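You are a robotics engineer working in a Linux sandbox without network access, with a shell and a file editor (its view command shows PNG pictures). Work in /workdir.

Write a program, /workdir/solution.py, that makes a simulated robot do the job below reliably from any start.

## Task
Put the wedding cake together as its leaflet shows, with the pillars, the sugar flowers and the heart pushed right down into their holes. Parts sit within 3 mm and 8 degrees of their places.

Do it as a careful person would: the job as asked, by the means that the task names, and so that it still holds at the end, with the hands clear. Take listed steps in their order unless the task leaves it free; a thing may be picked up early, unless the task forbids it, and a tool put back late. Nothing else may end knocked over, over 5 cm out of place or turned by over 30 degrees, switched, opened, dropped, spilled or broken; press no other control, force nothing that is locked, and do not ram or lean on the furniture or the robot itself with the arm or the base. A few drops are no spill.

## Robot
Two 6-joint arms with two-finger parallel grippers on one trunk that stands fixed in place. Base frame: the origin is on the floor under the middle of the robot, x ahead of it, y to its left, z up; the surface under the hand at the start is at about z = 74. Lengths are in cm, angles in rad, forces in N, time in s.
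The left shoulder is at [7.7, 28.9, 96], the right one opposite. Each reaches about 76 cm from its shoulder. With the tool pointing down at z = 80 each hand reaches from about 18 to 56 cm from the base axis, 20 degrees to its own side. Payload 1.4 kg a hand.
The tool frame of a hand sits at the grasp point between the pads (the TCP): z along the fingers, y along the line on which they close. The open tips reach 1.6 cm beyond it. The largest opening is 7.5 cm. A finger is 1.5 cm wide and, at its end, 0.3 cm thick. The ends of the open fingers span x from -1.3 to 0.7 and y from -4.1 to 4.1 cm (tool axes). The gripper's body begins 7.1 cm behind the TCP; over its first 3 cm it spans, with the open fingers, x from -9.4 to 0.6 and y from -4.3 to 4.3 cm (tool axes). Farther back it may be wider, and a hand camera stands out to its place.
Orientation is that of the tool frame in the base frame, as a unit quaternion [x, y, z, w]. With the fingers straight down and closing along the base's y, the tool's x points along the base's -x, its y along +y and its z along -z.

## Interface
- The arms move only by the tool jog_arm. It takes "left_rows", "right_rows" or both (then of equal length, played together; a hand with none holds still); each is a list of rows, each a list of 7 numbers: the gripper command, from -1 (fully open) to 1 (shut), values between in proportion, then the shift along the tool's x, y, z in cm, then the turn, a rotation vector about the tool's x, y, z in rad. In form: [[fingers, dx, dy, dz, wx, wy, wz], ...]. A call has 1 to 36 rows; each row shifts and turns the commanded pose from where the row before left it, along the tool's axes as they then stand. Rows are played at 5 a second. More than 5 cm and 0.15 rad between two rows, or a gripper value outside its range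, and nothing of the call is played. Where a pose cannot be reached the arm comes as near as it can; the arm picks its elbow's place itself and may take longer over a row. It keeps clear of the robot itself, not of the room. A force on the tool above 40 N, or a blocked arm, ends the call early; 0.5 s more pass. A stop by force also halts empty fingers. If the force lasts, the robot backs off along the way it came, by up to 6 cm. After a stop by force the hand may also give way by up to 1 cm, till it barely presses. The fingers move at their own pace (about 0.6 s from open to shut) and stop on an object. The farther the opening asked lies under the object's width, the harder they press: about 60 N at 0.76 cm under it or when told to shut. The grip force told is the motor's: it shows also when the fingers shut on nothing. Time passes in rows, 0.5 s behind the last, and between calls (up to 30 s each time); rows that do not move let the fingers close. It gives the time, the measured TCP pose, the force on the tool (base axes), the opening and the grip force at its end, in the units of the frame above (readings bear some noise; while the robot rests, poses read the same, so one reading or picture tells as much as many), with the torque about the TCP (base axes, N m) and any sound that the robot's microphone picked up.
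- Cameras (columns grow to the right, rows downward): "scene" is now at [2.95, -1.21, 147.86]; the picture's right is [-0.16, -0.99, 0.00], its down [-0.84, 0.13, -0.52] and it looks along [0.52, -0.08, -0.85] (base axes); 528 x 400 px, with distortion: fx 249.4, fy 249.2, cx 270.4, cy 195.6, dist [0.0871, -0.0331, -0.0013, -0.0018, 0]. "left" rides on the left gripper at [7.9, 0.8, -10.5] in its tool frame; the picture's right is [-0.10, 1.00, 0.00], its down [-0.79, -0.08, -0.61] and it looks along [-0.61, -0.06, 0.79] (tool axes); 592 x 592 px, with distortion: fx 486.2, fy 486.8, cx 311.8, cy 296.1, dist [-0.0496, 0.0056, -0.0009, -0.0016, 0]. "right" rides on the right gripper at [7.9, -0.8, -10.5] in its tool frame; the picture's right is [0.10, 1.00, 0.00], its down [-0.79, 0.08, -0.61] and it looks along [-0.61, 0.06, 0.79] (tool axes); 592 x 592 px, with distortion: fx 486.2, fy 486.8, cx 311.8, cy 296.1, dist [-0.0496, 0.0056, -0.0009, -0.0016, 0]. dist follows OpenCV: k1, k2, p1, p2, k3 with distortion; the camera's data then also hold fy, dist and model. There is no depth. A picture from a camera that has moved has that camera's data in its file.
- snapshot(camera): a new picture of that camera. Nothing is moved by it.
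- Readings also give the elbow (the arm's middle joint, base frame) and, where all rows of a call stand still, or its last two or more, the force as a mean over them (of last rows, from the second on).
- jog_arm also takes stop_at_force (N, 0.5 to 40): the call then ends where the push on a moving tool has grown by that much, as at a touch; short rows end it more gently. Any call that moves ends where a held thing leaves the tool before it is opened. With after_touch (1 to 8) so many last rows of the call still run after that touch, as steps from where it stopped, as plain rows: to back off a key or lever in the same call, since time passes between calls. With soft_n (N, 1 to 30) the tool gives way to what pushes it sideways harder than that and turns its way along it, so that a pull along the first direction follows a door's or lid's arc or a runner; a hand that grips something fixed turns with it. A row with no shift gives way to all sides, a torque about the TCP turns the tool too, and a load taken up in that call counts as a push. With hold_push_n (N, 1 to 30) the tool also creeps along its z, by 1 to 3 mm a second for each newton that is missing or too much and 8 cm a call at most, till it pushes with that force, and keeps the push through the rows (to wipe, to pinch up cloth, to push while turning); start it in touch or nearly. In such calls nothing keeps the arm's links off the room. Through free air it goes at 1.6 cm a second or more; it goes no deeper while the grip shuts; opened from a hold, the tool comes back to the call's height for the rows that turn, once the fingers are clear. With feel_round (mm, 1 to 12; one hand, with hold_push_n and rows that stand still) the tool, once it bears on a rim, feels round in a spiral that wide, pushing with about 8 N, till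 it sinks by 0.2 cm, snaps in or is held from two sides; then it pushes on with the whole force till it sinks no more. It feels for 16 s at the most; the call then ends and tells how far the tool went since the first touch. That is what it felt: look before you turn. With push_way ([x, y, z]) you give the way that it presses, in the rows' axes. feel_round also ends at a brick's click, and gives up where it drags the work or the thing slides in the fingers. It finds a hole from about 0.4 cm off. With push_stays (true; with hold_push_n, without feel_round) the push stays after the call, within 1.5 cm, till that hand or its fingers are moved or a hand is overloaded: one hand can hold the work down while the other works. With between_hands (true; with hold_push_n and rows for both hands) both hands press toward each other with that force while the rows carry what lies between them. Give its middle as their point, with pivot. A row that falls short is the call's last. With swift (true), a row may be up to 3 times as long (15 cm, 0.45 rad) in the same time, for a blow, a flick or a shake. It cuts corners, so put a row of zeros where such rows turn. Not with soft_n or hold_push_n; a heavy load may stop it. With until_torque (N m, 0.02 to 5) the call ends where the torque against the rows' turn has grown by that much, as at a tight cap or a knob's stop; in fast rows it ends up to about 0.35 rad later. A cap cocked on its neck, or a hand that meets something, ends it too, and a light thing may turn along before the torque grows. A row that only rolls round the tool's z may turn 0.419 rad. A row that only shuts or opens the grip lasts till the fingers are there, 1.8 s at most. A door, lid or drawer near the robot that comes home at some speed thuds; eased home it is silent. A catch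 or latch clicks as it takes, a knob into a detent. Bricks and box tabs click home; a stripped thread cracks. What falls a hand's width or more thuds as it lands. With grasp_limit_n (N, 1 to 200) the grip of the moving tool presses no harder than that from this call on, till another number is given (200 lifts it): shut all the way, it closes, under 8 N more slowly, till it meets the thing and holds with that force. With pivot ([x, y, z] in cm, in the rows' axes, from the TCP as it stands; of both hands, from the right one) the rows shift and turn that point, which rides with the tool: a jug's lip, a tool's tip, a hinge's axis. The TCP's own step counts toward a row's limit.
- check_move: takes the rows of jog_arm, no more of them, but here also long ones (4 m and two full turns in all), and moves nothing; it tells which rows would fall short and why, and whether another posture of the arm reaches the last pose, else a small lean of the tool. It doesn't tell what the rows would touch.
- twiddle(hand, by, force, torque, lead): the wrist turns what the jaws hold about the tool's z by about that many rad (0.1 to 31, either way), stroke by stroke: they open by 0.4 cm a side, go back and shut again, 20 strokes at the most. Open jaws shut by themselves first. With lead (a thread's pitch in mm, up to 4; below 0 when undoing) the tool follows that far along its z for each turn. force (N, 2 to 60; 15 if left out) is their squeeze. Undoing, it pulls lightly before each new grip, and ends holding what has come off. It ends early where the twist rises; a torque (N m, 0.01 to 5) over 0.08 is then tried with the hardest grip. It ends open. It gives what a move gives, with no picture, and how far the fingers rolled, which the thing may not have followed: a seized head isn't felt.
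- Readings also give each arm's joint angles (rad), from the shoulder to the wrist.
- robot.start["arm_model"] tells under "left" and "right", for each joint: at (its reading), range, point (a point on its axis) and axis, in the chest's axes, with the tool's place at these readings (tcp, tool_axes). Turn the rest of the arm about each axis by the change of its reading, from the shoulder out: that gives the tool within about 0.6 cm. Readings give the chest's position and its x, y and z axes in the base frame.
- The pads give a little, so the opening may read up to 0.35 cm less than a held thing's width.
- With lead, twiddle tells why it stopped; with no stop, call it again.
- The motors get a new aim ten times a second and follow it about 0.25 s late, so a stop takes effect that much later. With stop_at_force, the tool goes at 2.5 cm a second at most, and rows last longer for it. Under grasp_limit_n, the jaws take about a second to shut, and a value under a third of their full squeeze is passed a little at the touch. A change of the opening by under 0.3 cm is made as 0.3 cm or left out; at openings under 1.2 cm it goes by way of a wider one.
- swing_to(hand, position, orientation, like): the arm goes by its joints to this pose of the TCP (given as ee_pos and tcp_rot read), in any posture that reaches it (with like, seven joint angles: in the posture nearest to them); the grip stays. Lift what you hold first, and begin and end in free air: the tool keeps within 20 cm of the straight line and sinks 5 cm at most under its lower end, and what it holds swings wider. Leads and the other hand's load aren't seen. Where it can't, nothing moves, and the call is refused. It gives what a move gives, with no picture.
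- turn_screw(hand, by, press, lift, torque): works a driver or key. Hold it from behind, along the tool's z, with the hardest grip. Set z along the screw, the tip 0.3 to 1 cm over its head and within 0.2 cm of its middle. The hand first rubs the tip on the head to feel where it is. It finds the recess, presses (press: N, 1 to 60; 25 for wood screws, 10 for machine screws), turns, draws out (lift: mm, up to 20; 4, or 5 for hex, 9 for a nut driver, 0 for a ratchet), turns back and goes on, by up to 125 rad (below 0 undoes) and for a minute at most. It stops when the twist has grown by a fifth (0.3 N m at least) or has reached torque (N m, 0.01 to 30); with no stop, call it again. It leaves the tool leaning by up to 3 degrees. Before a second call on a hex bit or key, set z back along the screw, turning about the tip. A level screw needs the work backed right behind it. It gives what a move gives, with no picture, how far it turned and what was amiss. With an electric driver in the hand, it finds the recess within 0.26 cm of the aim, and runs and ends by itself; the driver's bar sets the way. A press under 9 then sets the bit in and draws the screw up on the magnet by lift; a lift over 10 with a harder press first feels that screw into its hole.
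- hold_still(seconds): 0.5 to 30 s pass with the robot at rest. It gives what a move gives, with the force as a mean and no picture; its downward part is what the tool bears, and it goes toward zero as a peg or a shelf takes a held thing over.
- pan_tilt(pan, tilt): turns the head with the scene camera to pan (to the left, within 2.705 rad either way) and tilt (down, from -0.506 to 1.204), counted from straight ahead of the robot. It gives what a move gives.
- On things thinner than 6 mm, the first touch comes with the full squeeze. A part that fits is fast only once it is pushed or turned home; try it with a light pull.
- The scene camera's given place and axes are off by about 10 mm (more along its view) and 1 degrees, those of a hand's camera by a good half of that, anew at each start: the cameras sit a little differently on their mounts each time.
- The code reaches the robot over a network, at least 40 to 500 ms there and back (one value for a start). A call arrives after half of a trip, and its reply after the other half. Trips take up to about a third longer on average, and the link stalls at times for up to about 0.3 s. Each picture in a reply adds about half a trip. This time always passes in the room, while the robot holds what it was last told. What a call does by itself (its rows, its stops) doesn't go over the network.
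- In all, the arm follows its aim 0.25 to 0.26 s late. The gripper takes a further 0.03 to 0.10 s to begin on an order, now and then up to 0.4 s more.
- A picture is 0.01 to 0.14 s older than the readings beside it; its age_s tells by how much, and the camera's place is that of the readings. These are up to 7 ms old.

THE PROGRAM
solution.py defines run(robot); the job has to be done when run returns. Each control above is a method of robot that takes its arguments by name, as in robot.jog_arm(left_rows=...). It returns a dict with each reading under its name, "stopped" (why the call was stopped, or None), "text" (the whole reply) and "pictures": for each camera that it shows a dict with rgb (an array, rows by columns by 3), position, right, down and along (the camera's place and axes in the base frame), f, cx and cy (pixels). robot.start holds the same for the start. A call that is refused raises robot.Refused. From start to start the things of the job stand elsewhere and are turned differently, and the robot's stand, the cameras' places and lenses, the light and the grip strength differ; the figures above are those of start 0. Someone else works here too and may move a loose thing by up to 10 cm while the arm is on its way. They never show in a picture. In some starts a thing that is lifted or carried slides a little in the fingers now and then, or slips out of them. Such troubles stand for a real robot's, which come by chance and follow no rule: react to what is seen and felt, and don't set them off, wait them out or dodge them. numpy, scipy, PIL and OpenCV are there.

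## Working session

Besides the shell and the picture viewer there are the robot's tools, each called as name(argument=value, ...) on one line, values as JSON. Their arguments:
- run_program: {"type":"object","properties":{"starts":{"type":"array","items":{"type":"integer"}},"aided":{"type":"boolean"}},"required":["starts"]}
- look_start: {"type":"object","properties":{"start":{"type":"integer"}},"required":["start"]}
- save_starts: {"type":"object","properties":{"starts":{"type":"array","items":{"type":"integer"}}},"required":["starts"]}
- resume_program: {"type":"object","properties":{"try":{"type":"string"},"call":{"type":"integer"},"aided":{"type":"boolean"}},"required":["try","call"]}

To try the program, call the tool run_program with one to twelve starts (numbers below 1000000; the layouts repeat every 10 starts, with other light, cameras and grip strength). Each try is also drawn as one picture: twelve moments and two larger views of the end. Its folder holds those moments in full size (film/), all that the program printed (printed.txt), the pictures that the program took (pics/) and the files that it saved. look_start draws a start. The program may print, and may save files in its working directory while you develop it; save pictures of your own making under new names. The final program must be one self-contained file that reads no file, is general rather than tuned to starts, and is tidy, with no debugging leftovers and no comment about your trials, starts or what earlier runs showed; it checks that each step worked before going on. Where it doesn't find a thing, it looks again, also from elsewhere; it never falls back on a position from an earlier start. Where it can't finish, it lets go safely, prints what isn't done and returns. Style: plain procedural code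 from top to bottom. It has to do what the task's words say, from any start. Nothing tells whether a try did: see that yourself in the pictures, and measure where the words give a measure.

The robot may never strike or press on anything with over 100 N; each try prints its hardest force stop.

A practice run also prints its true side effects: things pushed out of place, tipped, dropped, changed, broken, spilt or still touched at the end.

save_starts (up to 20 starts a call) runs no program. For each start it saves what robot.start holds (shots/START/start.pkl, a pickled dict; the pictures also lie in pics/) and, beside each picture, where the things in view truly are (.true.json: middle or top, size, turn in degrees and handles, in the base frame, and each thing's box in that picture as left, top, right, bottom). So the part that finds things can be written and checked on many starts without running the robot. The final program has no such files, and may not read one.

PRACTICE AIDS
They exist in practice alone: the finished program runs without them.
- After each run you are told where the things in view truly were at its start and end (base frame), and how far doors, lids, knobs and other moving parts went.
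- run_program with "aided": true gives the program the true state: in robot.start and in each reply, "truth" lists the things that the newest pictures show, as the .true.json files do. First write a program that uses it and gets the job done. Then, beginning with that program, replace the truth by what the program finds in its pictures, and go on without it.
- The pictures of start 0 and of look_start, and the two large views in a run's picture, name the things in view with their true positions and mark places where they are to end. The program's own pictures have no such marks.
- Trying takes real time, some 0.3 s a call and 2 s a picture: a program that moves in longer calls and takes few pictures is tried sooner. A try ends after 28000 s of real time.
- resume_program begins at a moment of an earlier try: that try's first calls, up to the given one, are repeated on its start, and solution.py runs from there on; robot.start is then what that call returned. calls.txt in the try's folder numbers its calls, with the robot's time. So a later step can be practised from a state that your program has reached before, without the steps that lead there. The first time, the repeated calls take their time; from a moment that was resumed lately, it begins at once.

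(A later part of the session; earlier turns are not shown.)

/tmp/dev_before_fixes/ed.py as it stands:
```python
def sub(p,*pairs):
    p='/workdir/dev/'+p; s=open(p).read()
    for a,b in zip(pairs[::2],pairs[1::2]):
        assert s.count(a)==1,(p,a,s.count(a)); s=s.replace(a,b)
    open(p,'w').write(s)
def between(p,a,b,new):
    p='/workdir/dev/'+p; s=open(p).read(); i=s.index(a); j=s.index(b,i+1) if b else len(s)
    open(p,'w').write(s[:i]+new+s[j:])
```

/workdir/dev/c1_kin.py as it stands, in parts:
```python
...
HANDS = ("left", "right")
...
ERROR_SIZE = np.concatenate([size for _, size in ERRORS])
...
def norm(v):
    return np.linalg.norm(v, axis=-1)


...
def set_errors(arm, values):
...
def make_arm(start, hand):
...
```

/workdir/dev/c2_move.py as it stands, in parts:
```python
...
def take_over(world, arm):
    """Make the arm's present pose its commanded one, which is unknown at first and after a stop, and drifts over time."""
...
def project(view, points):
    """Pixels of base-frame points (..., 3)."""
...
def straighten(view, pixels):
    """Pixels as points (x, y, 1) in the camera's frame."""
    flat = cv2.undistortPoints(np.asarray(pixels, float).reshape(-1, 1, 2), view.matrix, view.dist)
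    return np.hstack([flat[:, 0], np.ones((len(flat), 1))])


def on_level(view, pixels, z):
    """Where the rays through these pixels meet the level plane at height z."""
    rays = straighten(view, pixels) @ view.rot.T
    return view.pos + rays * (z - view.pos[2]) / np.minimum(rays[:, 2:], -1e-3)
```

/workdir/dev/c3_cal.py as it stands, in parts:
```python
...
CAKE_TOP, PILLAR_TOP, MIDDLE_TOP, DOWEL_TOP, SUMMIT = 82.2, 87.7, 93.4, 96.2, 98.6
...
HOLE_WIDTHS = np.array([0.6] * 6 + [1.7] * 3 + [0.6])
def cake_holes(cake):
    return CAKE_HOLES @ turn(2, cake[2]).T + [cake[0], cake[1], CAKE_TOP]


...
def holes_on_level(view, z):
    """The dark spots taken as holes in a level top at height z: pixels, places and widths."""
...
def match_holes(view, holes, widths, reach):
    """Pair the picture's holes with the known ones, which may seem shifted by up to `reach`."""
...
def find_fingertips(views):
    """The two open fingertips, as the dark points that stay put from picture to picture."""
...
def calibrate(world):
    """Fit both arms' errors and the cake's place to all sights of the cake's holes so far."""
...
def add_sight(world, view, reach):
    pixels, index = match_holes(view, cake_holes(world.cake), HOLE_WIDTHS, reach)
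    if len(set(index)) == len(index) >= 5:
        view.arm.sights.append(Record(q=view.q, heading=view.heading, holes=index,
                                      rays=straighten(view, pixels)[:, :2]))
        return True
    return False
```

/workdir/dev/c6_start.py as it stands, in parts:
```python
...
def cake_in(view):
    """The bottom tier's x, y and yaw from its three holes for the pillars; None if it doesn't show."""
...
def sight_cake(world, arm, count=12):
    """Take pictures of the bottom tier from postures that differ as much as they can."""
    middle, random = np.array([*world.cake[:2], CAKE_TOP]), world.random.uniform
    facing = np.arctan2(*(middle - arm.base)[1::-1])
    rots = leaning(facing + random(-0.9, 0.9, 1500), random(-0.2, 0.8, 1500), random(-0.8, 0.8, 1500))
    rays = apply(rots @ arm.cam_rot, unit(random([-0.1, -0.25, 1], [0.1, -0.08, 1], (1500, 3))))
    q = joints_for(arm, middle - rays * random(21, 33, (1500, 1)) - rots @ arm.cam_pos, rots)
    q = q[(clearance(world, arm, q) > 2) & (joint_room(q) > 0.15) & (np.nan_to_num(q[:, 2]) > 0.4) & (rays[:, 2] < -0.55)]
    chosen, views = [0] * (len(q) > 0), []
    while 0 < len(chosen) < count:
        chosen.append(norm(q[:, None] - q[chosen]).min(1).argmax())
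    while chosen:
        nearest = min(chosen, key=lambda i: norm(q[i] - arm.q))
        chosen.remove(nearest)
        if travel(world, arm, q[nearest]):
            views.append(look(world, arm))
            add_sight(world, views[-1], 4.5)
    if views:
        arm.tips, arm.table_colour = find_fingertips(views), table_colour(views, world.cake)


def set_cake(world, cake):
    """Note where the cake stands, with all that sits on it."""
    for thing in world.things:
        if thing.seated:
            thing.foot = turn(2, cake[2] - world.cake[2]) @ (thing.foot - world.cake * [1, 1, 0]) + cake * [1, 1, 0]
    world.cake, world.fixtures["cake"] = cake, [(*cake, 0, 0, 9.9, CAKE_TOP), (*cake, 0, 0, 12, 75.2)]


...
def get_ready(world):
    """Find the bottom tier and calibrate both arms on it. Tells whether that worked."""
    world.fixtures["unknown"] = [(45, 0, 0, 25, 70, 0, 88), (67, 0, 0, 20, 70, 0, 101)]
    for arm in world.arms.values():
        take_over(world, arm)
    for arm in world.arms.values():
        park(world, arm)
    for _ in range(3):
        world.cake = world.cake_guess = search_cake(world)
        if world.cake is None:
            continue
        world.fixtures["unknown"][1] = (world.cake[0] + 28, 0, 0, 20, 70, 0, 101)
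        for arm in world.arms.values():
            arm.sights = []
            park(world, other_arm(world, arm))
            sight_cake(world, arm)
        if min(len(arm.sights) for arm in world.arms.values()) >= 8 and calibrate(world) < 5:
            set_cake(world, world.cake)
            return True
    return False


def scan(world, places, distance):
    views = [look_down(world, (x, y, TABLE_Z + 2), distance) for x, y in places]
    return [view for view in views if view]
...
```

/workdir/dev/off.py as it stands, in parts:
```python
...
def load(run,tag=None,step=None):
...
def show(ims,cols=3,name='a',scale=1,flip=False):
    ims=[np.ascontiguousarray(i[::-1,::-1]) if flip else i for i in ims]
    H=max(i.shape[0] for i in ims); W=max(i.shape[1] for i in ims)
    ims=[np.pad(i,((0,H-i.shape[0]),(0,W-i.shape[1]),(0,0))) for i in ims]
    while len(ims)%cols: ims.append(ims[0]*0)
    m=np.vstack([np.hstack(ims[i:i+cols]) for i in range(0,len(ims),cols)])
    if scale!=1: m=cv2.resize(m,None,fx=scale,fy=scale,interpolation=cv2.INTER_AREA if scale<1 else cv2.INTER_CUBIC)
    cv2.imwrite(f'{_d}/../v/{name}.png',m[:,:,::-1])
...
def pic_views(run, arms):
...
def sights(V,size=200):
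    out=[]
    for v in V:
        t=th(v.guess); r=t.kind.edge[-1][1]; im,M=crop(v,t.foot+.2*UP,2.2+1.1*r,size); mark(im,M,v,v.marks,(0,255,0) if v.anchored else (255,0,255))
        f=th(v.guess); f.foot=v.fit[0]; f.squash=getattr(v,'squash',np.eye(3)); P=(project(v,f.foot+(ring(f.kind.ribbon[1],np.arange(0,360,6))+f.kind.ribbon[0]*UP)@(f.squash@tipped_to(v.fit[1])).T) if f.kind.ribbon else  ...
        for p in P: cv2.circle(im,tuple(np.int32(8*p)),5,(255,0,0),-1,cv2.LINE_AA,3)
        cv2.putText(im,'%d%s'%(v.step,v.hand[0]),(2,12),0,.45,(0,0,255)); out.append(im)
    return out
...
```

```bash
cd /workdir; dev/sm 065; cat dev/st; tail -n 45 runs/065_start79/log.txt | cut -c1-190
```

```text
065_start75  0:igLig+ 9:i!!g+! 10:igLiigLig!+ 11:igLiFigLiFigLig+ 12:iFFFiFFF=FAIL | last 12 call 804 t 1488.40 cpu 99.30
065_start76  6:ig-+ 9:iig+ 10:iig+ 12:igLig+ 17:iFig+ 18:ig--+ 19: | last 19 call 1073 t 1977.20 cpu 110.55
065_start77  1:iig+ 2:iig+ 5:ig-+ 12:iiigLig+ 15:igPLFig+ 19: | last 19 call 1052 t 2117.50 cpu 109.82
065_start78  0:ii!igLig+ 19: | last 19 call 957 t 1874.40 cpu 100.33
065_start79  0:ig--PNFigiFiiiiigiii=FAIL | last 0 call 231 t 355.10 cpu 22.02
065_start84  4:ig-+ 9:ig-+ 10:ig!+ 11:iigLig+ 12:FiiigLiFigLig+ 15:igLigLig+ 17:igLig+ 18:igLi!ig+ 19: | last 19 call 1305 t 2345.70 cpu 144.70
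#!/bin/bash
# st RUN STEP [exclude regex] [max lines]
awk -v n=$2 '/=== CHECKPOINT/{f=($3==n)} f' /workdir/runs/$1/log.txt | grep -Ev "${3:-^    sight|^    turn|^  watch|^FETCH|quality|holes}" | cut -c1-${W:-150} | head -${4:-40}
  at grip [.09 -.02 .11] [-.70 .40 .10]
  lifted gap 0.00 42.90 lean 2.83 pinch [-.18 .00 1.02] 
  inspect right (large rose [46.11 16.17 78.80] [.69 .15 -.71] 0.00 0.01) was [48.79 16.76 76.14] 
  FIND AGAIN large rose [48.79 16.76 76.14] 1
  candidates ((large rose [48.78 16.39 75.82] 0.44))
  inspect left (large rose [45.87 14.70 77.60] [.76 .50 -.40] 0.00 0.51) was [48.81 16.40 75.82] 
  plan 1.47 2 left2 t 638.40
  last look FAILS [.06 -.08 .07] 0.17 1.00
  not reached
  back off left 0.35 [.86 1.48 2.11 2.91 3.35 3.91]
  inspect left (large rose [46.11 14.92 78.31] [.66 .41 -.63] 0.00 0.49) was [48.81 16.64 76.04] 
  plan 1.34 2 right2s t 662.90
  last look FAILS [.00 -.00 .00] -0.00 1.00
  not reached
  back off right 0.19 [.96 1.75 2.54 3.34 3.79 3.44]
  inspect left (large rose [45.86 14.92 77.60] [.78 .49 -.40] 0.00 0.52) was [48.65 16.50 75.89] 
  plan -0.59 2 left2s t 699.90
  last look [-.03 .06 -.16] 0.28 0.99
  last look [-.00 -.00 .00] 0.07 0.99
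  at grip [.95 -.52 2.25] [-1.00 -.20 2.40]
  not reached
  inspect left (large rose [47.53 14.25 78.57] [.40 .60 -.69] 0.00 0.47) was [48.82 16.85 75.89] 
  plan 0.66 1 left1 t 731.60
  last look FAILS [.03 .24 .20] 0.05 1.00
  not reached
  inspect left (large rose [47.52 14.46 78.59] [.42 .58 -.70] 0.00 0.46) was [49.08 16.55 75.90] 
  plan -0.14 2 left2s t 748.90
  last look [.83 -.05 .29] 0.33 0.93
  last look [-.09 .05 -.01] 0.35 0.84
  at grip [.06 .05 .14] [-2.50 1.00 -.30]
  lifted gap 0.00 17.30 lean 2.37 pinch [-.08 -.00 1.15] 
  back off left 0.28 [.66 1.44 2.33 3.24 4.16 5.10]
  inspect left (large rose [51.35 15.85 79.42] [-.23 .12 -.97] 0.00 0.32) was [49.86 16.69 76.17] 
  plan 1.19 1 left1 t 781.30
  last look FAILS [.09 -.05 .05] 0.04 1.00
  not reached
  inspect left (large rose [49.67 14.29 78.92] [.28 .52 -.81] 0.00 0.39) was [50.46 16.31 75.70] 
  plan -0.57 2 left2s t 799.10
  last look FAILS [.00 -.00 .00] 0.00 1.00
  not reached
  inspect left (large rose [50.56 14.28 78.91] [.03 .59 -.81] 0.00 0.50) was [50.75 16.28 75.80] 
  plan -0.07 2 left2 t 821.60
  last look FAILS [.07 .11 .10] 0.01 1.00
  not reached
RESULT 0 large rose False
```

```bash
cd /workdir; grep -v 'found' runs/065_start79/log.txt | head -n 100 | cut -c1-170
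```

```text
  back off right 0.54 [1.36 2.09 2.81 3.54 4.26 4.99]
ready True [46.50 3.60 -.02] 251.80
  candidates ((middle tier [49.23 46.25 78.00] 0.30) (middle tier [54.68 -25.36 80.85] 0.39) (middle tier [41.71 -9.75 78.01] 0.35) (top tier [22.25 52.15 76.60] 0.25) (t
=== CHECKPOINT 0 call 231 t 355.10 cpu 22.02
FETCH large rose [46.50 3.60 82.20] left:[-9.30 2.10 2.20 2.00 1.90 1.80 1.60 .60] right:[-9.30 -9.10 2.20 2.00 1.90 1.70 1.60 .60]
  inspect right (large rose [39.88 -54.22 73.86] [.00 .00 1.00] 0.00 0.61) was [40.28 -54.82 76.15] 
  plan 4.37 0 right t 380.40
  last look [-.29 .14 -.41] 0.65 1.00
  last look [.02 -.02 .04] 0.66 1.00
  at grip [.02 -.08 .02] [-2.00 1.20 .30]
  lifted gap 3.68 36.90 lean 0.52 pinch [-.06 .00 1.00] 
  over (2.19 48.66) t 403.40
    sight r [.17 -.19 -.03] 0.23 moved [.17 -.11 .04] tip [.50 .18 1.66] axis [-.01 .01 1.00]
  watch ([.50 -.75 -.44] 28.72 1.83) t 411.60
    sight l [.10 .11 -.08] 0.14 moved [-1.23 -1.47 1.47] tip [-.77 -1.20 3.25] axis [.29 .27 .92]
    sight r [.16 -.19 -.03] 0.17 moved [-.07 .09 .02] tip [-.84 -1.11 3.27] axis [.26 .29 .92]
  watch ([.86 -.11 -.50] 31.55 1.26) t 422.80
    sight l [-.03 -.00 -.05] 0.13 moved [.09 -1.48 .82] tip [-1.99 -2.32 4.82] axis [.25 .50 .83]
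    sight r [.16 -.19 -.03] 0.16 moved [.02 -.05 -.02] tip [-1.97 -2.37 4.80] axis [.25 .49 .83]
  watch ([.01 -.93 -.38] 26.44 1.17) t 431.10
    sight l [-.07 -.00 -.00] 0.13 moved [.83 .20 -.79] tip [.51 -3.64 4.00] axis [.09 .50 .86]
   aim 0 miss [.32 -3.81 2.60] twist [.52 -.10 .00] doubt 0.05 
    sight r [.05 -.14 -.18] 0.13 moved [1.04 -.71 .83] tip [1.19 -.44 1.80] axis [-.26 .21 .94]
    sight l [-.07 -.00 -.00] 0.12 moved [1.52 .10 .22] tip [2.56 1.13 1.86] axis [-.37 .21 .90]
    sight r [.05 -.13 -.18] 0.12 moved [-.06 .15 .43] tip [2.50 1.29 2.28] axis [-.39 .23 .89]
  watch ([.77 -.52 -.37] 25.43 0.56) t 442.20
    sight l [.07 -.07 .22] 0.11 moved [.09 .13 .05] tip [2.62 1.41 2.31] axis [-.47 .10 .88]
   aim 1 miss [2.41 1.24 .91] twist [.11 .49 .00] doubt 0.04 
    sight r [-.05 -.10 -.19] 0.12 moved [.60 -.57 -.13] tip [1.07 -.12 1.64] axis [-.18 .11 .98]
    sight l [.07 -.07 .22] 0.15 moved [.92 .95 .85] tip [1.89 1.05 1.92] axis [-.39 -.14 .91]
    sight r [-.05 -.10 -.20] 0.13 moved [.90 -.65 .46] tip [2.82 .43 2.37] axis [-.60 -.02 .80]
  watch ([-.28 -.82 -.50] 22.34 0.84) t 454.10
    sight l [.59 -.05 -.27] 0.11 moved [-2.76 1.03 -.82] tip [.29 -1.61 2.97] axis [-.20 -.15 .97]
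    sight r [.16 -.21 -.15] 0.12 moved [-.36 .03 -.56] tip [-.06 -1.56 2.41] axis [-.22 -.13 .97]
  watch ([.90 .16 -.41] 27.15 0.36) t 462.60
    sight l [.02 .09 .08] 0.13 moved [.33 -.32 .83] tip [-.37 -1.75 2.97] axis [-.23 -.10 .97]
   aim 2 miss [-.61 -1.90 1.57] twist [-.10 .23 .00] doubt 0.06 
  TRY 0 [-.37 -1.75 2.97] out 3.68 t 462.60
    sight r [.22 -.26 -.10] 0.11 moved [.02 -.28 -.32] tip [.90 .05 2.06] axis [-.09 .04 1.00]
  watch ([.33 -.56 -.76] 26.28 0.24) t 471.10
    sight l [-.10 -.12 .05] 0.10 moved [1.89 1.26 .14] tip [.88 .06 2.06] axis [-.09 .04 1.00]
  watch ([.95 -.31 -.04] 21.95 -0.20) t 476.90
    sight l None 0.10 moved [.39 2.02 1.38] tip [.81 .09 2.13] axis [-.09 .03 1.00]
  watch ([.53 -.07 -.84] 30.40 -0.40) t 483.40
    sight l [.08 -.14 .06] 0.18 moved [1.13 .56 .79] tip [1.54 .94 2.05] axis [-.13 -.12 .98]
   aim 0 miss [1.29 .78 .65] twist [-.12 .13 .00] doubt 0.04 
    sight r [.18 -.20 -.06] 0.11 moved [-.41 -.12 -.39] tip [.48 .29 1.66] axis [-.03 -.01 1.00]
    sight l [.08 -.14 .06] 0.13 moved [.04 -1.60 .18] tip [-.55 -1.18 3.20] axis [-.04 .18 .98]
    sight r [.20 -.21 -.06] 0.11 moved [.05 -.09 -.04] tip [-.50 -1.26 3.15] axis [-.09 .21 .97]
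  watch ([.38 -.92 -.05] 25.92 -0.64) t 493.70
    sight l None 0.16 moved [-.38 -.09 .70] tip [-.93 -1.79 3.50] axis [.15 .29 .95]
  watch ([.92 .23 -.30] 25.67 -1.02) t 500.50
    sight l [.04 .27 .29] 0.07 moved [-.42 .94 -.94] tip [-.87 -1.75 3.70] axis [.15 .29 .95]
   aim 1 miss [-1.10 -1.90 2.30] twist [.29 -.15 -.00] doubt 0.20 
  TRY 1 [-.87 -1.75 3.70] out 3.68 t 500.50
  over False t 505.50
  PUT FAILED True 3.68
  NO LAY DOWN 0
  back off right -9.00 [5.87 6.28 6.68 7.09 7.49 7.25]
  follow cake [.08 .08 .00] 0.55 10
  FIND AGAIN large rose [47.15 4.23 85.55] 1
  candidates ((large rose [47.94 16.93 77.84] 0.34))
FETCH large rose [46.50 3.60 82.20] left:[-9.30 2.10 2.20 2.00 1.90 1.80 1.60 .60] right:[-9.30 -9.10 2.20 2.00 1.90 1.70 1.60 .60]
  inspect left (large rose [45.96 15.92 78.57] [.69 .15 -.71] 0.00 0.40) was [47.98 16.97 77.84] 
  plan 2.16 2 left2s t 563.00
  last look [.15 .17 .23] 0.38 0.99
  last look [.02 .09 .06] 0.35 0.93
  at grip [.09 -.02 .11] [-.70 .40 .10]
  lifted gap 0.00 42.90 lean 2.83 pinch [-.18 .00 1.02] 
  inspect right (large rose [46.11 16.17 78.80] [.69 .15 -.71] 0.00 0.01) was [48.79 16.76 76.14] 
  FIND AGAIN large rose [48.79 16.76 76.14] 1
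  candidates ((large rose [48.78 16.39 75.82] 0.44))
  inspect left (large rose [45.87 14.70 77.60] [.76 .50 -.40] 0.00 0.51) was [48.81 16.40 75.82] 
  plan 1.47 2 left2 t 638.40
  last look FAILS [.06 -.08 .07] 0.17 1.00
  not reached
  back off left 0.35 [.86 1.48 2.11 2.91 3.35 3.91]
  inspect left (large rose [46.11 14.92 78.31] [.66 .41 -.63] 0.00 0.49) was [48.81 16.64 76.04] 
  plan 1.34 2 right2s t 662.90
  last look FAILS [.00 -.00 .00] -0.00 1.00
  not reached
  back off right 0.19 [.96 1.75 2.54 3.34 3.79 3.44]
  inspect left (large rose [45.86 14.92 77.60] [.78 .49 -.40] 0.00 0.52) was [48.65 16.50 75.89] 
  plan -0.59 2 left2s t 699.90
  last look [-.03 .06 -.16] 0.28 0.99
  last look [-.00 -.00 .00] 0.07 0.99
  at grip [.95 -.52 2.25] [-1.00 -.20 2.40]
  not reached
  inspect left (large rose [47.53 14.25 78.57] [.40 .60 -.69] 0.00 0.47) was [48.82 16.85 75.89] 
  plan 0.66 1 left1 t 731.60
  last look FAILS [.03 .24 .20] 0.05 1.00
  not reached
  inspect left (large rose [47.52 14.46 78.59] [.42 .58 -.70] 0.00 0.46) was [49.08 16.55 75.90] 
  plan -0.14 2 left2s t 748.90
  last look [.83 -.05 .29] 0.33 0.93
  last look [-.09 .05 -.01] 0.35 0.84
  at grip [.06 .05 .14] [-2.50 1.00 -.30]
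  lifted gap 0.00 17.30 lean 2.37 pinch [-.08 -.00 1.15] 
  back off left 0.28 [.66 1.44 2.33 3.24 4.16 5.10]
  inspect left (large rose [51.35 15.85 79.42] [-.23 .12 -.97] 0.00 0.32) was [49.86 16.69 76.17] 
```

View /workdir/runs/065_start79/film.png

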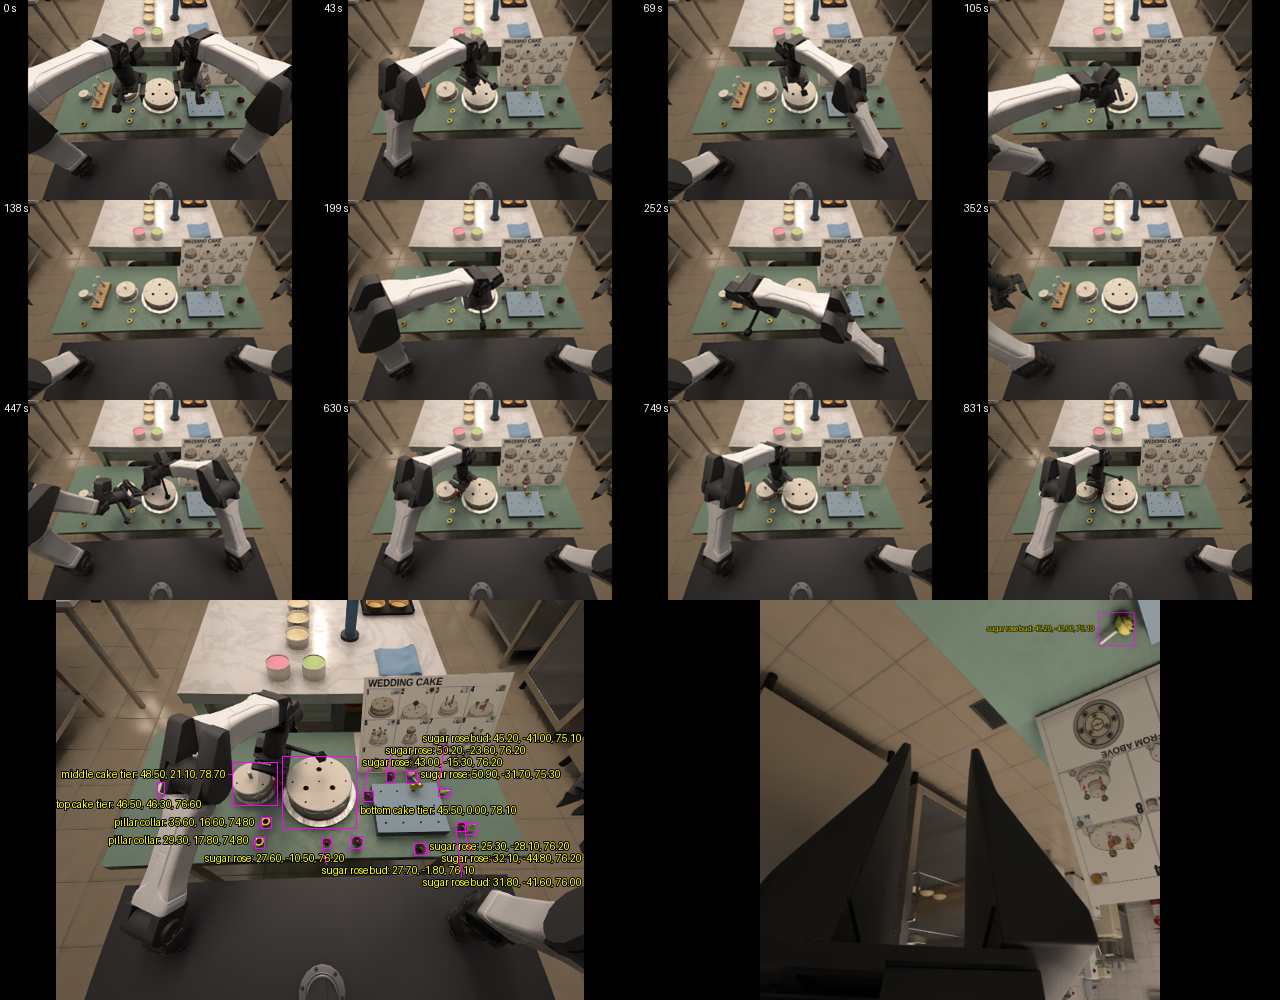

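```bash
cd /workdir; cat dev/c3_cal.py; cat dev/o; grep -h '^ready' runs/059_*/log.txt runs/065_*/log.txt; dev/o <<'E'
V=load('065_start79','sight',0)
ims=[]
for v in V[:8]:
    im=v.rgb.copy(); p=project(v,v.guess[1]); q=project(v,v.fit[0])
    cv2.circle(im,tuple(map(int,p)),4,(0,255,0),1); cv2.circle(im,tuple(map(int,q)),4,(0,0,255),1)
    ims.append(im)
show(ims,4,scale=.55)
E
```

```text
# ---------------------------------------------------------------- calibrating on the bottom tier

CAKE_TOP, PILLAR_TOP, MIDDLE_TOP, DOWEL_TOP, SUMMIT = 82.2, 87.7, 93.4, 96.2, 98.6

# The bottom tier's holes: six for roses, three for pillars, one for the large rose.
CAKE_HOLES = np.vstack([ring(8.1, [30, 90, 150, 210, 270, 330]), ring(4.6, [0, 120, 240]), [[0, 0, 0]]])
HOLE_WIDTHS = np.array([0.6] * 6 + [1.7] * 3 + [0.6])


def cake_holes(cake):
    return CAKE_HOLES @ turn(2, cake[2]).T + [cake[0], cake[1], CAKE_TOP]


def dark_spots(view):
    """Round dark spots on an even, lighter ground: column, row and area of each."""
    grey = cv2.GaussianBlur(view.rgb.astype(np.float32).mean(2), (0, 0), 0.8)
    ground = cv2.morphologyEx(grey, cv2.MORPH_CLOSE, np.ones((75, 75), np.uint8))
    count, labels, stats, _ = cv2.connectedComponentsWithStats((grey < 0.62 * ground).astype(np.uint8))
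    spots = []
    for i in range(1, count):
        x, y, w, h, area = stats[i]
        if area < 15 or max(w, h) > 85 or area < 0.5 * w * h or min(x, y) < 6 \
                or x + w > grey.shape[1] - 6 or y + h > grey.shape[0] - 6:
            continue
        box = np.s_[y - 6:y + h + 6, x - 6:x + w + 6]
        spot = (labels[box] == i).astype(np.uint8)
        near = cv2.dilate(spot, np.ones((7, 7), np.uint8))
        around = grey[box][cv2.dilate(spot, np.ones((13, 13), np.uint8)) > near]
        level = np.median(around)
        if around.min() < 0.72 * level or level < 45 or grey[box][spot > 0].min() > 0.45 * level:
            continue
        weight = np.clip((0.85 - grey[box] / level) / 0.4, 0, 1) * near
        rows, columns = np.mgrid[box]
        spots.append([(columns * weight).sum() / weight.sum(), (rows * weight).sum() / weight.sum(), weight.sum()])
    return np.array(spots).reshape(-1, 3)


def holes_on_level(view, z):
    """The dark spots taken as holes in a level top at height z: pixels, places and widths."""
    spots = dark_spots(view)
    if not len(spots):
        return np.zeros((0, 2)), np.zeros((0, 3)), np.zeros(0)
    places = on_level(view, spots[:, :2], z)
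    depth = (places - view.pos) @ view.rot[:, 2]
    area = spots[:, 2] * np.abs(depth) ** 3 / abs(view.pos[2] - z) / view.matrix[0, 0] ** 2
    return spots[:, :2], places, 2 * np.sqrt(area / np.pi)


def match_holes(view, holes, widths, reach):
    """Pair the picture's holes with the known ones, which may seem shifted by up to `reach`."""
    pixels, places, seen_widths = holes_on_level(view, holes[0, 2])
    unlike = 99 * (np.abs(np.log(seen_widths[:, None] / widths)) > 0.4)
    offsets = places[:, None] - holes
    slack = 0.3 + 0.28 * reach
    best, pairs = 0, (pixels[:0], np.zeros(0, int))
    for shift in offsets[norm(offsets) + unlike < reach]:
        misses = norm(offsets - shift) + unlike
        good = misses.min(1) < slack
        score = (1.3 * slack - misses.min(1)[good]).sum()
        if score > best:
            best, pairs = score, (pixels[good], misses.argmin(1)[good])
    return pairs


def find_fingertips(views):
    """The two open fingertips, as the dark points that stay put from picture to picture."""
    grey = np.percentile([view.rgb.mean(2) for view in views], 93, axis=0).astype(np.float32)
    level = 0.28 * np.median(grey[150:200, 200:420]) + 0.72 * np.percentile(grey[300:420], 10)
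    fine = cv2.resize(grey[150:350], None, fx=4, fy=4)
    _, labels, stats, _ = cv2.connectedComponentsWithStats((fine < level).astype(np.uint8))
    tips = []
    for i in 1 + np.argsort(-stats[1:, 4])[:2]:
        rows, columns = np.nonzero(labels[:, 400:2000] == i)
        if len(rows):
            tips.append([(columns[rows < rows.min() + 12].mean() + 400.5) / 4 - 0.5, rows.min() / 4 + 149.5])
    tips = np.array(sorted(tips))
    if len(tips) < 2 or not 220 < tips[1, 0] - tips[0, 0] < 350 or abs(tips[1, 1] - tips[0, 1]) > 45:
        return None
    return straighten(views[0], tips)[:, :2]


def calibrate(world):
    """Fit both arms' errors and the cake's place to all sights of the cake's holes so far."""
    arms = [arm for arm in world.arms.values() if arm.sights]
    data = []
    for arm in arms:
        q, heading = (np.array([getattr(sight, key) for sight in arm.sights]) for key in ("q", "heading"))
        which = np.concatenate([np.full(len(sight.holes), i) for i, sight in enumerate(arm.sights)])
        data.append((q, heading, gravity_torque(arm, q), which, np.concatenate([s.holes for s in arm.sights]),
                     np.vstack([sight.rays for sight in arm.sights])))

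    def misses(values):
        out = [values[3:], (values[:3] - world.cake_guess) / [4, 4, 0.2]]
        holes = cake_holes(values[:3])
        for arm, part, (q, heading, torque, which, index, rays) in zip(arms, values[3:].reshape(len(arms), -1), data):
            set_errors(arm, part * ERROR_SIZE)
            pos, rot = true_pose(arm, q, heading, torque)
            local = (np.einsum("nji,nj->ni", rot[which], holes[index] - pos[which]) - arm.cam_pos) @ arm.cam_rot
            out.append(486 * (local[:, :2] / local[:, 2:] - rays).ravel())
            if arm.tips is not None:
                local = (FINGERTIP * [[1, -1, 1], [1, 1, 1]] - arm.cam_pos) @ arm.cam_rot
                out.append(900 * (local[:, :2] / local[:, 2:] - arm.tips).ravel())
        return np.concatenate(out)

    first = np.concatenate([world.cake] + [arm.errors / ERROR_SIZE for arm in arms])
    fit = least_squares(misses, first, loss="soft_l1", f_scale=2.5, max_nfev=25)
    world.cake = fit.x[:3]
    left = misses(fit.x)[len(first):]
    take_readings(world, world.reply)
    return float(np.percentile(np.abs(left), 95))


def add_sight(world, view, reach):
    pixels, index = match_holes(view, cake_holes(world.cake), HOLE_WIDTHS, reach)
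    if len(set(index)) == len(index) >= 5:
        view.arm.sights.append(Record(q=view.q, heading=view.heading, holes=index,
                                      rays=straighten(view, pixels)[:, :2]))
        return True
    return False
#!/bin/bash
cd /workdir; rm -f v/a.png; python3 -c "exec(open('/workdir/dev/off.py').read().replace('os.path.dirname(os.path.abspath(__file__))','\"/workdir/dev\"'));import sys;exec(sys.stdin.read())"
ready True [53.33 -3.36 -.01] 88.20
ready True [46.44 4.53 -.01] 102.10
ready True [44.91 -4.88 -.01] 94.30
ready True [45.54 -5.29 -.00] 110.50
ready True [56.99 1.01 -.03] 96.60
ready True [40.68 -5.14 -.01] 105.00
ready True [48.45 6.10 -.00] 95.20
ready True [50.64 -10.26 -.00] 100.00
ready True [45.53 .41 .01] 103.10
ready True [46.50 3.60 -.02] 251.80
ready True [57.09 .93 -.04] 102.90
```

View /workdir/v/a.png

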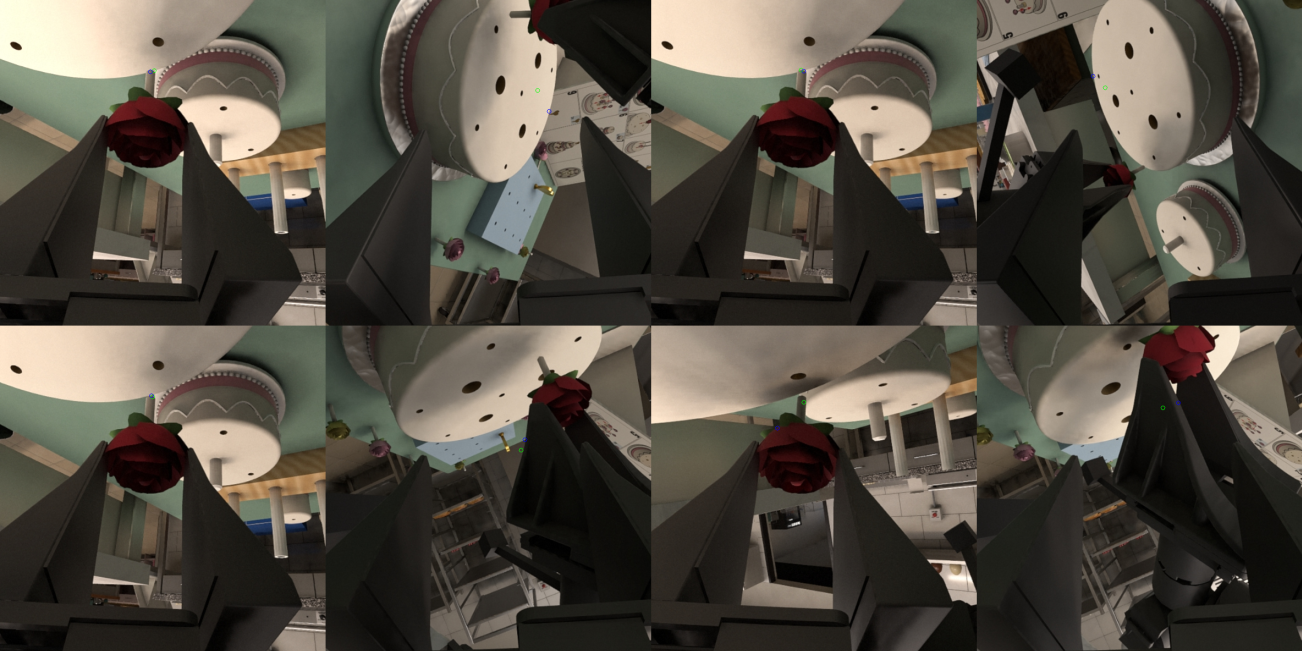

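```bash
cd /workdir; ls runs/065_start79/pics | head -100 | tr '\n' ' '; cat dev/off.py | head -50; head -c 700 runs/065_start79/pics/$(ls runs/065_start79/pics | grep json | sed -n 5p)
```

```text
000_left.json 000_left.png 000_right.json 000_right.png 000_scene.json 000_scene.png 007_left.json 007_left.png 010_left.json 010_left.png 012_left.json 012_left.png 014_left.json 014_left.png 017_left.json 017_left.png 019_left.json 019_left.png 022_left.json 022_left.png 024_left.json 024_left.png 027_left.json 027_left.png 029_left.json 029_left.png 031_left.json 031_left.png 034_left.json 034_left.png 036_left.json 036_left.png 040_right.json 040_right.png 043_right.json 043_right.png 045_right.json 045_right.png 048_right.json 048_right.png 050_right.json 050_right.png 053_right.json 053_right.png 055_right.json 055_right.png 058_right.json 058_right.png 060_right.json 060_right.png 063_right.json 063_right.png 065_right.json 065_right.png 068_right.json 068_right.png 073_left.json 073_left.png 076_left.json 076_left.png 078_left.json 078_left.png 081_left.json 081_left.png 083_left.json 083_left.png 086_left.json 086_left.png 088_left.json 088_left.png 091_left.json 091_left.png 093_left.json 093_left.png 095_left.json 095_left.png 098_left.json 098_left.png 100_left.json 100_left.png 102_left.json 102_left.png 106_right.json 106_right.png 108_right.json 108_right.png 111_right.json 111_right.png 113_right.json 113_right.png 115_right.json 115_right.png 117_right.json 117_right.png 120_right.json 120_right.png 122_right.json 122_right.png 124_right.json 124_right.png import sys,pickle,os
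_d=os.path.dirname(os.path.abspath(__file__))
import glob as _g
for _f in [_d+'/c1_kin.py',_d+'/c15_parts.py']+sorted(_g.glob(_d+'/c[2-9]*_*.py'),key=lambda f:f.replace('_','!'))+[_d+'/x_dev.py']: exec(compile(open(_f).read(),_f,'exec'))
np.set_printoptions(precision=2,suppress=True,linewidth=200)
_st=pickle.load(open(_d+'/../shots/0/start.pkl','rb'))
def records(run):
    f=open(f'{_d}/../runs/{run}/log.pkl','rb')
    while True:
        try: d=pickle.load(f)
        except EOFError: return
        yield from d if isinstance(d,list) else [d]
def load(run,tag=None,step=None):
    out=[]
    for d in records(run):
        if tag and d['tag'] not in tag.split() or step is not None and d['step'] not in np.atleast_1d(step): continue
        v=Record(**d); v.rgb=cv2.imdecode(v.png,1)
        if 'step' in d: v.rgb=np.ascontiguousarray(v.rgb[...,::-1])
        v.arm=None; v.colours=None
        if v.hand: v.arm=make_arm(_st,v.hand); set_errors(v.arm,v.errors); v.arm.table_colour=getattr(v,'table',None)
        out.append(v)
    return out
def show(ims,cols=3,name='a',scale=1,flip=False):
    ims=[np.ascontiguousarray(i[::-1,::-1]) if flip else i for i in ims]
    H=max(i.shape[0] for i in ims); W=max(i.shape[1] for i in ims)
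    ims=[np.pad(i,((0,H-i.shape[0]),(0,W-i.shape[1]),(0,0))) for i in ims]
    while len(ims)%cols: ims.append(ims[0]*0)
    m=np.vstack([np.hstack(ims[i:i+cols]) for i in range(0,len(ims),cols)])
    if scale!=1: m=cv2.resize(m,None,fx=scale,fy=scale,interpolation=cv2.INTER_AREA if scale<1 else cv2.INTER_CUBIC)
    cv2.imwrite(f'{_d}/../v/{name}.png',m[:,:,::-1])
RUNS=['032_start%d'%s for s in (20,21,22,23,24)]+['031_start15']+['032_start%d'%s for s in (26,27,28,29)]
def scene(run):
    V=load(run); a,b,cake=pickle.load(open(f'{_d}/../runs/{run}/cal2.pkl','rb')); T=[]
    for v in V[1:]: set_errors(v.arm,a if v.hand=='left' else b); place_view(v)
    for v in V:
        for t in v.truth or []:
            if not any(u['name']==t['name'] and norm(np.subtract(u['centre'],t['centre']))<.5 for u in T): T.append(dict(t))
    c=[t for t in T if t['name']=='bottom cake tier'][0]; a=cake[2]-np.radians(c['yaw']+90); c0=np.array([*c['centre'][:2],0])
    for t in T: t['p']=turn(2,a)@(t['centre']-c0)+[*cake[:2],0]; t['a']=np.radians(t['yaw'])+a
    return V[1:],cake,T,V[0]
import json
def pic_views(run, arms):
    out=[]; last={}
    for f in sorted(_g.glob(f'{_d}/../runs/{run}/pics/*.png')):
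        h=f.split('_')[-1][:-4]
        if h=='scene' or '/000_' in f: continue
        d=json.load(open(f[:-4]+'.json')); arm=arms[h]
        v=Record(arm=arm,file=f,rgb=cv2.imread(f)[:,:,::-1],dist=np.array(d['dist'],float),matrix=np.array([[d['f'],0,d['cx']],[0,d['fy'],d['cy']],[0,0,1]]),pos=np.array(d['position']),rot=np.column_stack([d['right'],d['down'],d['along']]),gap=7.5)
        rot=v.rot@arm.mount_rot.T; v.q=nominal_joints(arm,v.pos-rot@arm.mount_pos,rot); v.heading=np.sign(v.q-last.get(h,v.q)); last[h]=v.q; place_view(v); out.append(v)
    return out
{"position": [28.13, 11.39, 101.05], "right": [0.6739, 0.6992, 0.2388], "down": [0.3239, -0.57, 0.7551], "along": [0.6641, -0.4315, -0.6106], "f": 486.2, "cx": 311.8, "cy": 296.1, "fy": 486.8, "dist": [-0.0496, 0.0056, -0.0009, -0.0016, 0], "model": "radial", "age_s": 0.04}
```

```bash
cd /workdir; dev/o <<'E'
arms={h:make_arm(_st,h) for h in HANDS}
V=pic_views('065_start79',arms)
c=cake_in(V[0]); print(c)
ims=[]
for v in V[:25]:
    px,pl,w=holes_on_level(v,CAKE_TOP)
    p,i=match_holes(v,cake_holes(c),HOLE_WIDTHS,4.5)
    print(v.file[-13:],cake_in(v),len(px),sorted(i), (on_level(v,p,CAKE_TOP)-cake_holes(c)[i]).mean(0)[:2] if len(i) else None)
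    im=v.rgb.copy()
    for a in px: cv2.circle(im,tuple(map(int,a)),9,(0,255,0),2)
    for a,k in zip(p,i): cv2.putText(im,str(k),tuple(map(int,a)),0,.9,(0,0,255),2)
    ims.append(im[:330])
show(ims[:1]+ims[13:24],4,scale=.5)
E
```

```text
[44.32  4.48  0.02]
/007_left.png [44.32  4.48  0.02] 13 [np.int64(0), np.int64(1), np.int64(2), np.int64(3), np.int64(4), np.int64(5), np.int64(6), np.int64(7), np.int64(8), np.int64(9)] [-0.02  0.01]
/010_left.png [44.16  3.66  0.02] 13 [np.int64(0), np.int64(1), np.int64(2), np.int64(3), np.int64(4), np.int64(5), np.int64(6), np.int64(7), np.int64(8), np.int64(9)] [-0.19 -0.8 ]
/012_left.png [44.23  3.47  0.05] 14 [np.int64(0), np.int64(1), np.int64(2), np.int64(3), np.int64(4), np.int64(5), np.int64(6), np.int64(7), np.int64(8), np.int64(9)] [-0.13 -1.  ]
/014_left.png [44.36  3.8   0.08] 14 [np.int64(0), np.int64(1), np.int64(2), np.int64(3), np.int64(4), np.int64(5), np.int64(6), np.int64(7), np.int64(8), np.int64(9)] [-0.01 -0.68]
/017_left.png [44.94  3.45  0.1 ] 11 [np.int64(0), np.int64(1), np.int64(2), np.int64(3), np.int64(5), np.int64(6), np.int64(7), np.int64(8), np.int64(9)] [ 0.54 -1.11]
/019_left.png [42.91  4.66  0.08] 12 [np.int64(1), np.int64(2), np.int64(3), np.int64(4), np.int64(6), np.int64(7), np.int64(8), np.int64(9)] [-1.15 -0.02]
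/022_left.png None 12 [np.int64(0), np.int64(1), np.int64(3), np.int64(4), np.int64(6), np.int64(7), np.int64(8), np.int64(9)] [-1.59  1.48]
/024_left.png None 17 [np.int64(1), np.int64(3), np.int64(4), np.int64(6), np.int64(7), np.int64(8), np.int64(9)] [-3.46 -0.17]
/027_left.png [41.44  3.02  0.01] 14 [np.int64(0), np.int64(1), np.int64(2), np.int64(3), np.int64(4), np.int64(6), np.int64(7), np.int64(8), np.int64(9)] [-2.74 -1.51]
/029_left.png [43.38  2.85 -0.  ] 10 [np.int64(0), np.int64(1), np.int64(2), np.int64(3), np.int64(4), np.int64(5), np.int64(6), np.int64(7), np.int64(8), np.int64(9)] [-0.97 -1.6 ]
/031_left.png [43.95  2.28  0.01] 11 [np.int64(0), np.int64(1), np.int64(2), np.int64(3), np.int64(4), np.int64(5), np.int64(6), np.int64(7), np.int64(8), np.int64(9)] [-0.4  -2.17]
/034_left.png [43.9   1.41  0.  ] 11 [np.int64(0), np.int64(1), np.int64(2), np.int64(4), np.int64(5), np.int64(6), np.int64(7), np.int64(8), np.int64(9)] [-0.47 -3.03]
/036_left.png [43.77  1.98 -0.02] 11 [np.int64(0), np.int64(1), np.int64(2), np.int64(3), np.int64(4), np.int64(5), np.int64(6), np.int64(7), np.int64(8), np.int64(9)] [-0.57 -2.46]
040_right.png [46.28 -1.02 -0.01] 12 [np.int64(1), np.int64(3), np.int64(4), np.int64(5), np.int64(8), np.int64(9)] [1.98 2.68]
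043_right.png [46.94 -0.88 -0.  ] 12 [np.int64(3), np.int64(4), np.int64(5), np.int64(8), np.int64(9)] [2.61 2.92]
045_right.png [47.54  1.   -0.01] 13 [np.int64(0), np.int64(1), np.int64(2), np.int64(3), np.int64(6), np.int64(7), np.int64(8), np.int64(9)] [ 3.24 -3.29]
048_right.png None 9 [np.int64(1), np.int64(4), np.int64(5), np.int64(8), np.int64(9)] [3.1  3.82]
050_right.png None 9 [np.int64(1), np.int64(3), np.int64(4), np.int64(5), np.int64(8), np.int64(9)] [2.26 3.11]
053_right.png [45.34 -1.   -0.02] 11 [np.int64(1), np.int64(3), np.int64(4), np.int64(5), np.int64(8), np.int64(9)] [1.   2.95]
055_right.png [44.6  -0.72 -0.03] 12 [np.int64(1), np.int64(3), np.int64(4), np.int64(5), np.int64(8), np.int64(9)] [0.26 3.18]
058_right.png [43.37  0.62 -0.03] 12 [np.int64(0), np.int64(1), np.int64(2), np.int64(4), np.int64(5), np.int64(6), np.int64(7), np.int64(8), np.int64(9)] [-0.9  -3.88]
060_right.png [44.03 -0.29 -0.04] 12 [np.int64(0), np.int64(1), np.int64(2), np.int64(3), np.int64(5), np.int64(6), np.int64(7), np.int64(8), np.int64(9)] [-0.2  -4.74]
063_right.png [45.19 -1.02 -0.03] 10 [np.int64(1), np.int64(3), np.int64(4), np.int64(5), np.int64(8), np.int64(9)] [0.84 2.69]
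065_right.png [46.52 -0.91 -0.04] 9 [np.int64(3), np.int64(4), np.int64(5), np.int64(8), np.int64(9)] [2.35 3.06]
068_right.png [47.47  0.94 -0.  ] 9 [np.int64(0), np.int64(1), np.int64(3), np.int64(4), np.int64(5), np.int64(6), np.int64(7), np.int64(8), np.int64(9)] [ 3.22 -3.55]
```

View /workdir/v/a.png

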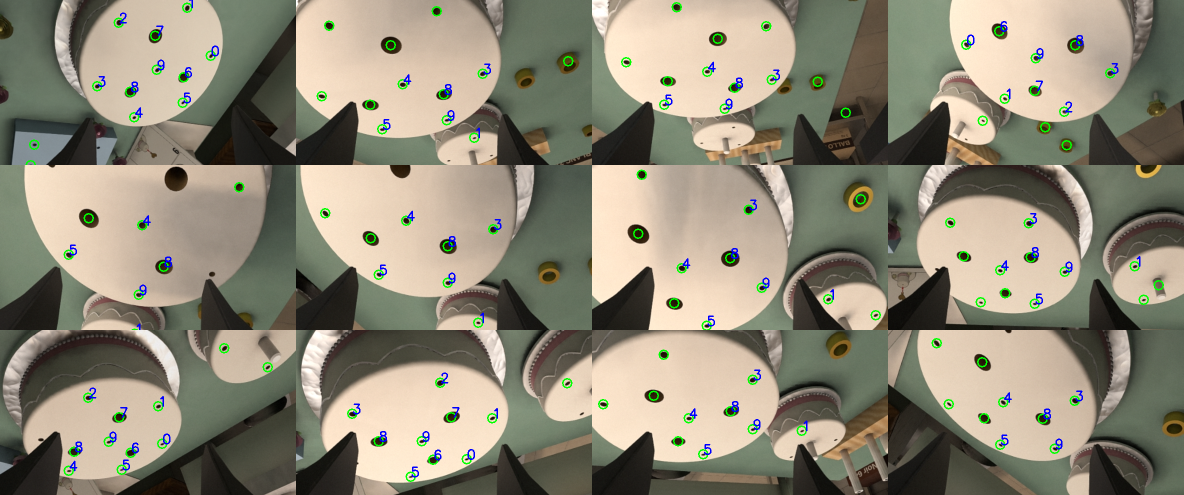

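```bash
cd /workdir; grep -n 'match_holes\|add_sight' dev/c*.py; python3 - <<'E'
exec(open('/workdir/dev/ed.py').read())
between('c3_cal.py','def match_holes','def find_fingertips','''def match_holes(view, cake):
    """Pair the picture's holes with the bottom tier's, which may seem shifted. Gives pixels and hole numbers."""
    pixels, places, widths = holes_on_level(view, CAKE_TOP)
    unlike = 99 * (np.abs(np.log(widths[:, None] / HOLE_WIDTHS)) > 0.4)
    offsets = places[:, None] - cake_holes(cake)
    best, pairs = 0, (pixels[:0], np.zeros(0, int))
    for shift in offsets[norm(offsets) + unlike < 12]:
        misses = norm(offsets - shift) + unlike
        good = misses.min(1) < 1.55
        score = (2 - misses.min(1)[good]).sum()
        if score > best:
            best, pairs = score, (pixels[good], misses.argmin(1)[good])
    return pairs


''')
s=open('/workdir/dev/c3_cal.py').read()
s=s[:s.index('def add_sight')]+'''def add_sight(world, view):
    """Keep the picture's holes for calibration if they are enough, with two of the wide ones, to be told apart."""
    pixels, index = match_holes(view, world.cake)
    if len(set(index)) == len(index) >= 5 and (HOLE_WIDTHS[index] > 1).sum() >= 2:
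        view.arm.sights.append(Record(q=view.q, heading=view.heading, holes=index,
                                      rays=straighten(view, pixels)[:, :2]))
'''
open('/workdir/dev/c3_cal.py','w').write(s)
sub('c6_start.py','add_sight(world, views[-1], 4.5)','add_sight(world, views[-1])',
'''            set_cake(world, world.cake)
            return True
    return False
''','''            set_cake(world, world.cake)
            return True
        for arm in world.arms.values():
            set_errors(arm, 0 * ERROR_SIZE)
            take_over(world, arm)
    return False
''')
E
grep -n -A3 'def match_holes\|def find_fingertips' dev/c3_cal.py | head; dev/o <<'E'
import glob
for d in sorted(glob.glob('runs/065_*')+glob.glob('runs/059_*')):
    arms={h:make_arm(_st,h) for h in HANDS}
    _G=_g.glob
    class G: glob=staticmethod(lambda p:sorted(_G(p))[:28])
    _g0=_g; globals()['_g']=G
    V=pic_views(d[5:],arms); globals()['_g']=_g0
    w=Record(arms=arms,reply=_st); w.cake=w.cake_guess=cake_in(V[0])
    if w.cake is None: print(d,'none'); continue
    c0=w.cake
    for h,a in arms.items():
        vs=[v for v in V[1:] if v.arm is a][:12]
        for v in vs: add_sight(w,v)
        a.tips=find_fingertips(vs)
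    r=calibrate(w)
    print(d,c0,[len(a.sights) for a in arms.values()],[a.tips is not None for a in arms.values()],round(r,2),w.cake,[np.abs(a.errors/ERROR_SIZE).max().round(1) for a in arms.values()])
E
```

```text
dev/c3_cal.py:51:def match_holes(view, holes, widths, reach):
dev/c3_cal.py:115:def add_sight(world, view, reach):
dev/c3_cal.py:116:    pixels, index = match_holes(view, cake_holes(world.cake), HOLE_WIDTHS, reach)
dev/c6_start.py:49:            add_sight(world, views[-1], 4.5)
51:def match_holes(view, cake):
52-    """Pair the picture's holes with the bottom tier's, which may seem shifted. Gives pixels and hole numbers."""
53-    pixels, places, widths = holes_on_level(view, CAKE_TOP)
54-    unlike = 99 * (np.abs(np.log(widths[:, None] / HOLE_WIDTHS)) > 0.4)
--
66:def find_fingertips(views):
67-    """The two open fingertips, as the dark points that stay put from picture to picture."""
68-    grey = np.percentile([view.rgb.mean(2) for view in views], 93, axis=0).astype(np.float32)
69-    level = 0.28 * np.median(grey[150:200, 200:420]) + 0.72 * np.percentile(grey[300:420], 10)
runs/059_start70 [53.55 -4.62 -0.05] [12, 12] [True, True] 0.92 [53.36 -3.33 -0.01] [np.float64(3.7), np.float64(1.9)]
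runs/059_start71 [45.72  6.29 -0.05] [12, 12] [True, True] 0.77 [46.42  4.53 -0.01] [np.float64(2.0), np.float64(1.7)]
runs/059_start72 [44.68 -7.05 -0.02] [12, 12] [True, True] 1.11 [45.1  -4.87  0.  ] [np.float64(3.9), np.float64(1.0)]
runs/059_start73 none
runs/059_start74 [57.98  0.45 -0.08] [12, 12] [True, True] 1.09 [56.98  0.99 -0.03] [np.float64(1.6), np.float64(1.2)]
runs/065_start75 none
runs/065_start76 [49.55  4.72  0.03] [12, 12] [True, True] 0.77 [48.49  6.13 -0.  ] [np.float64(2.3), np.float64(2.3)]
runs/065_start77 [ 48.87 -10.29  -0.05] [12, 12] [True, True] 0.95 [ 50.64 -10.25  -0.  ] [np.float64(1.9), np.float64(1.8)]
runs/065_start78 [45.23 -1.26  0.05] [12, 12] [True, True] 0.65 [45.63  0.38  0.  ] [np.float64(2.3), np.float64(1.8)]
runs/065_start79 [44.32  4.48  0.02] [12, 12] [True, True] 1.11 [46.52 -0.53 -0.02] [np.float64(3.9), np.float64(3.7)]
runs/065_start84 none
```

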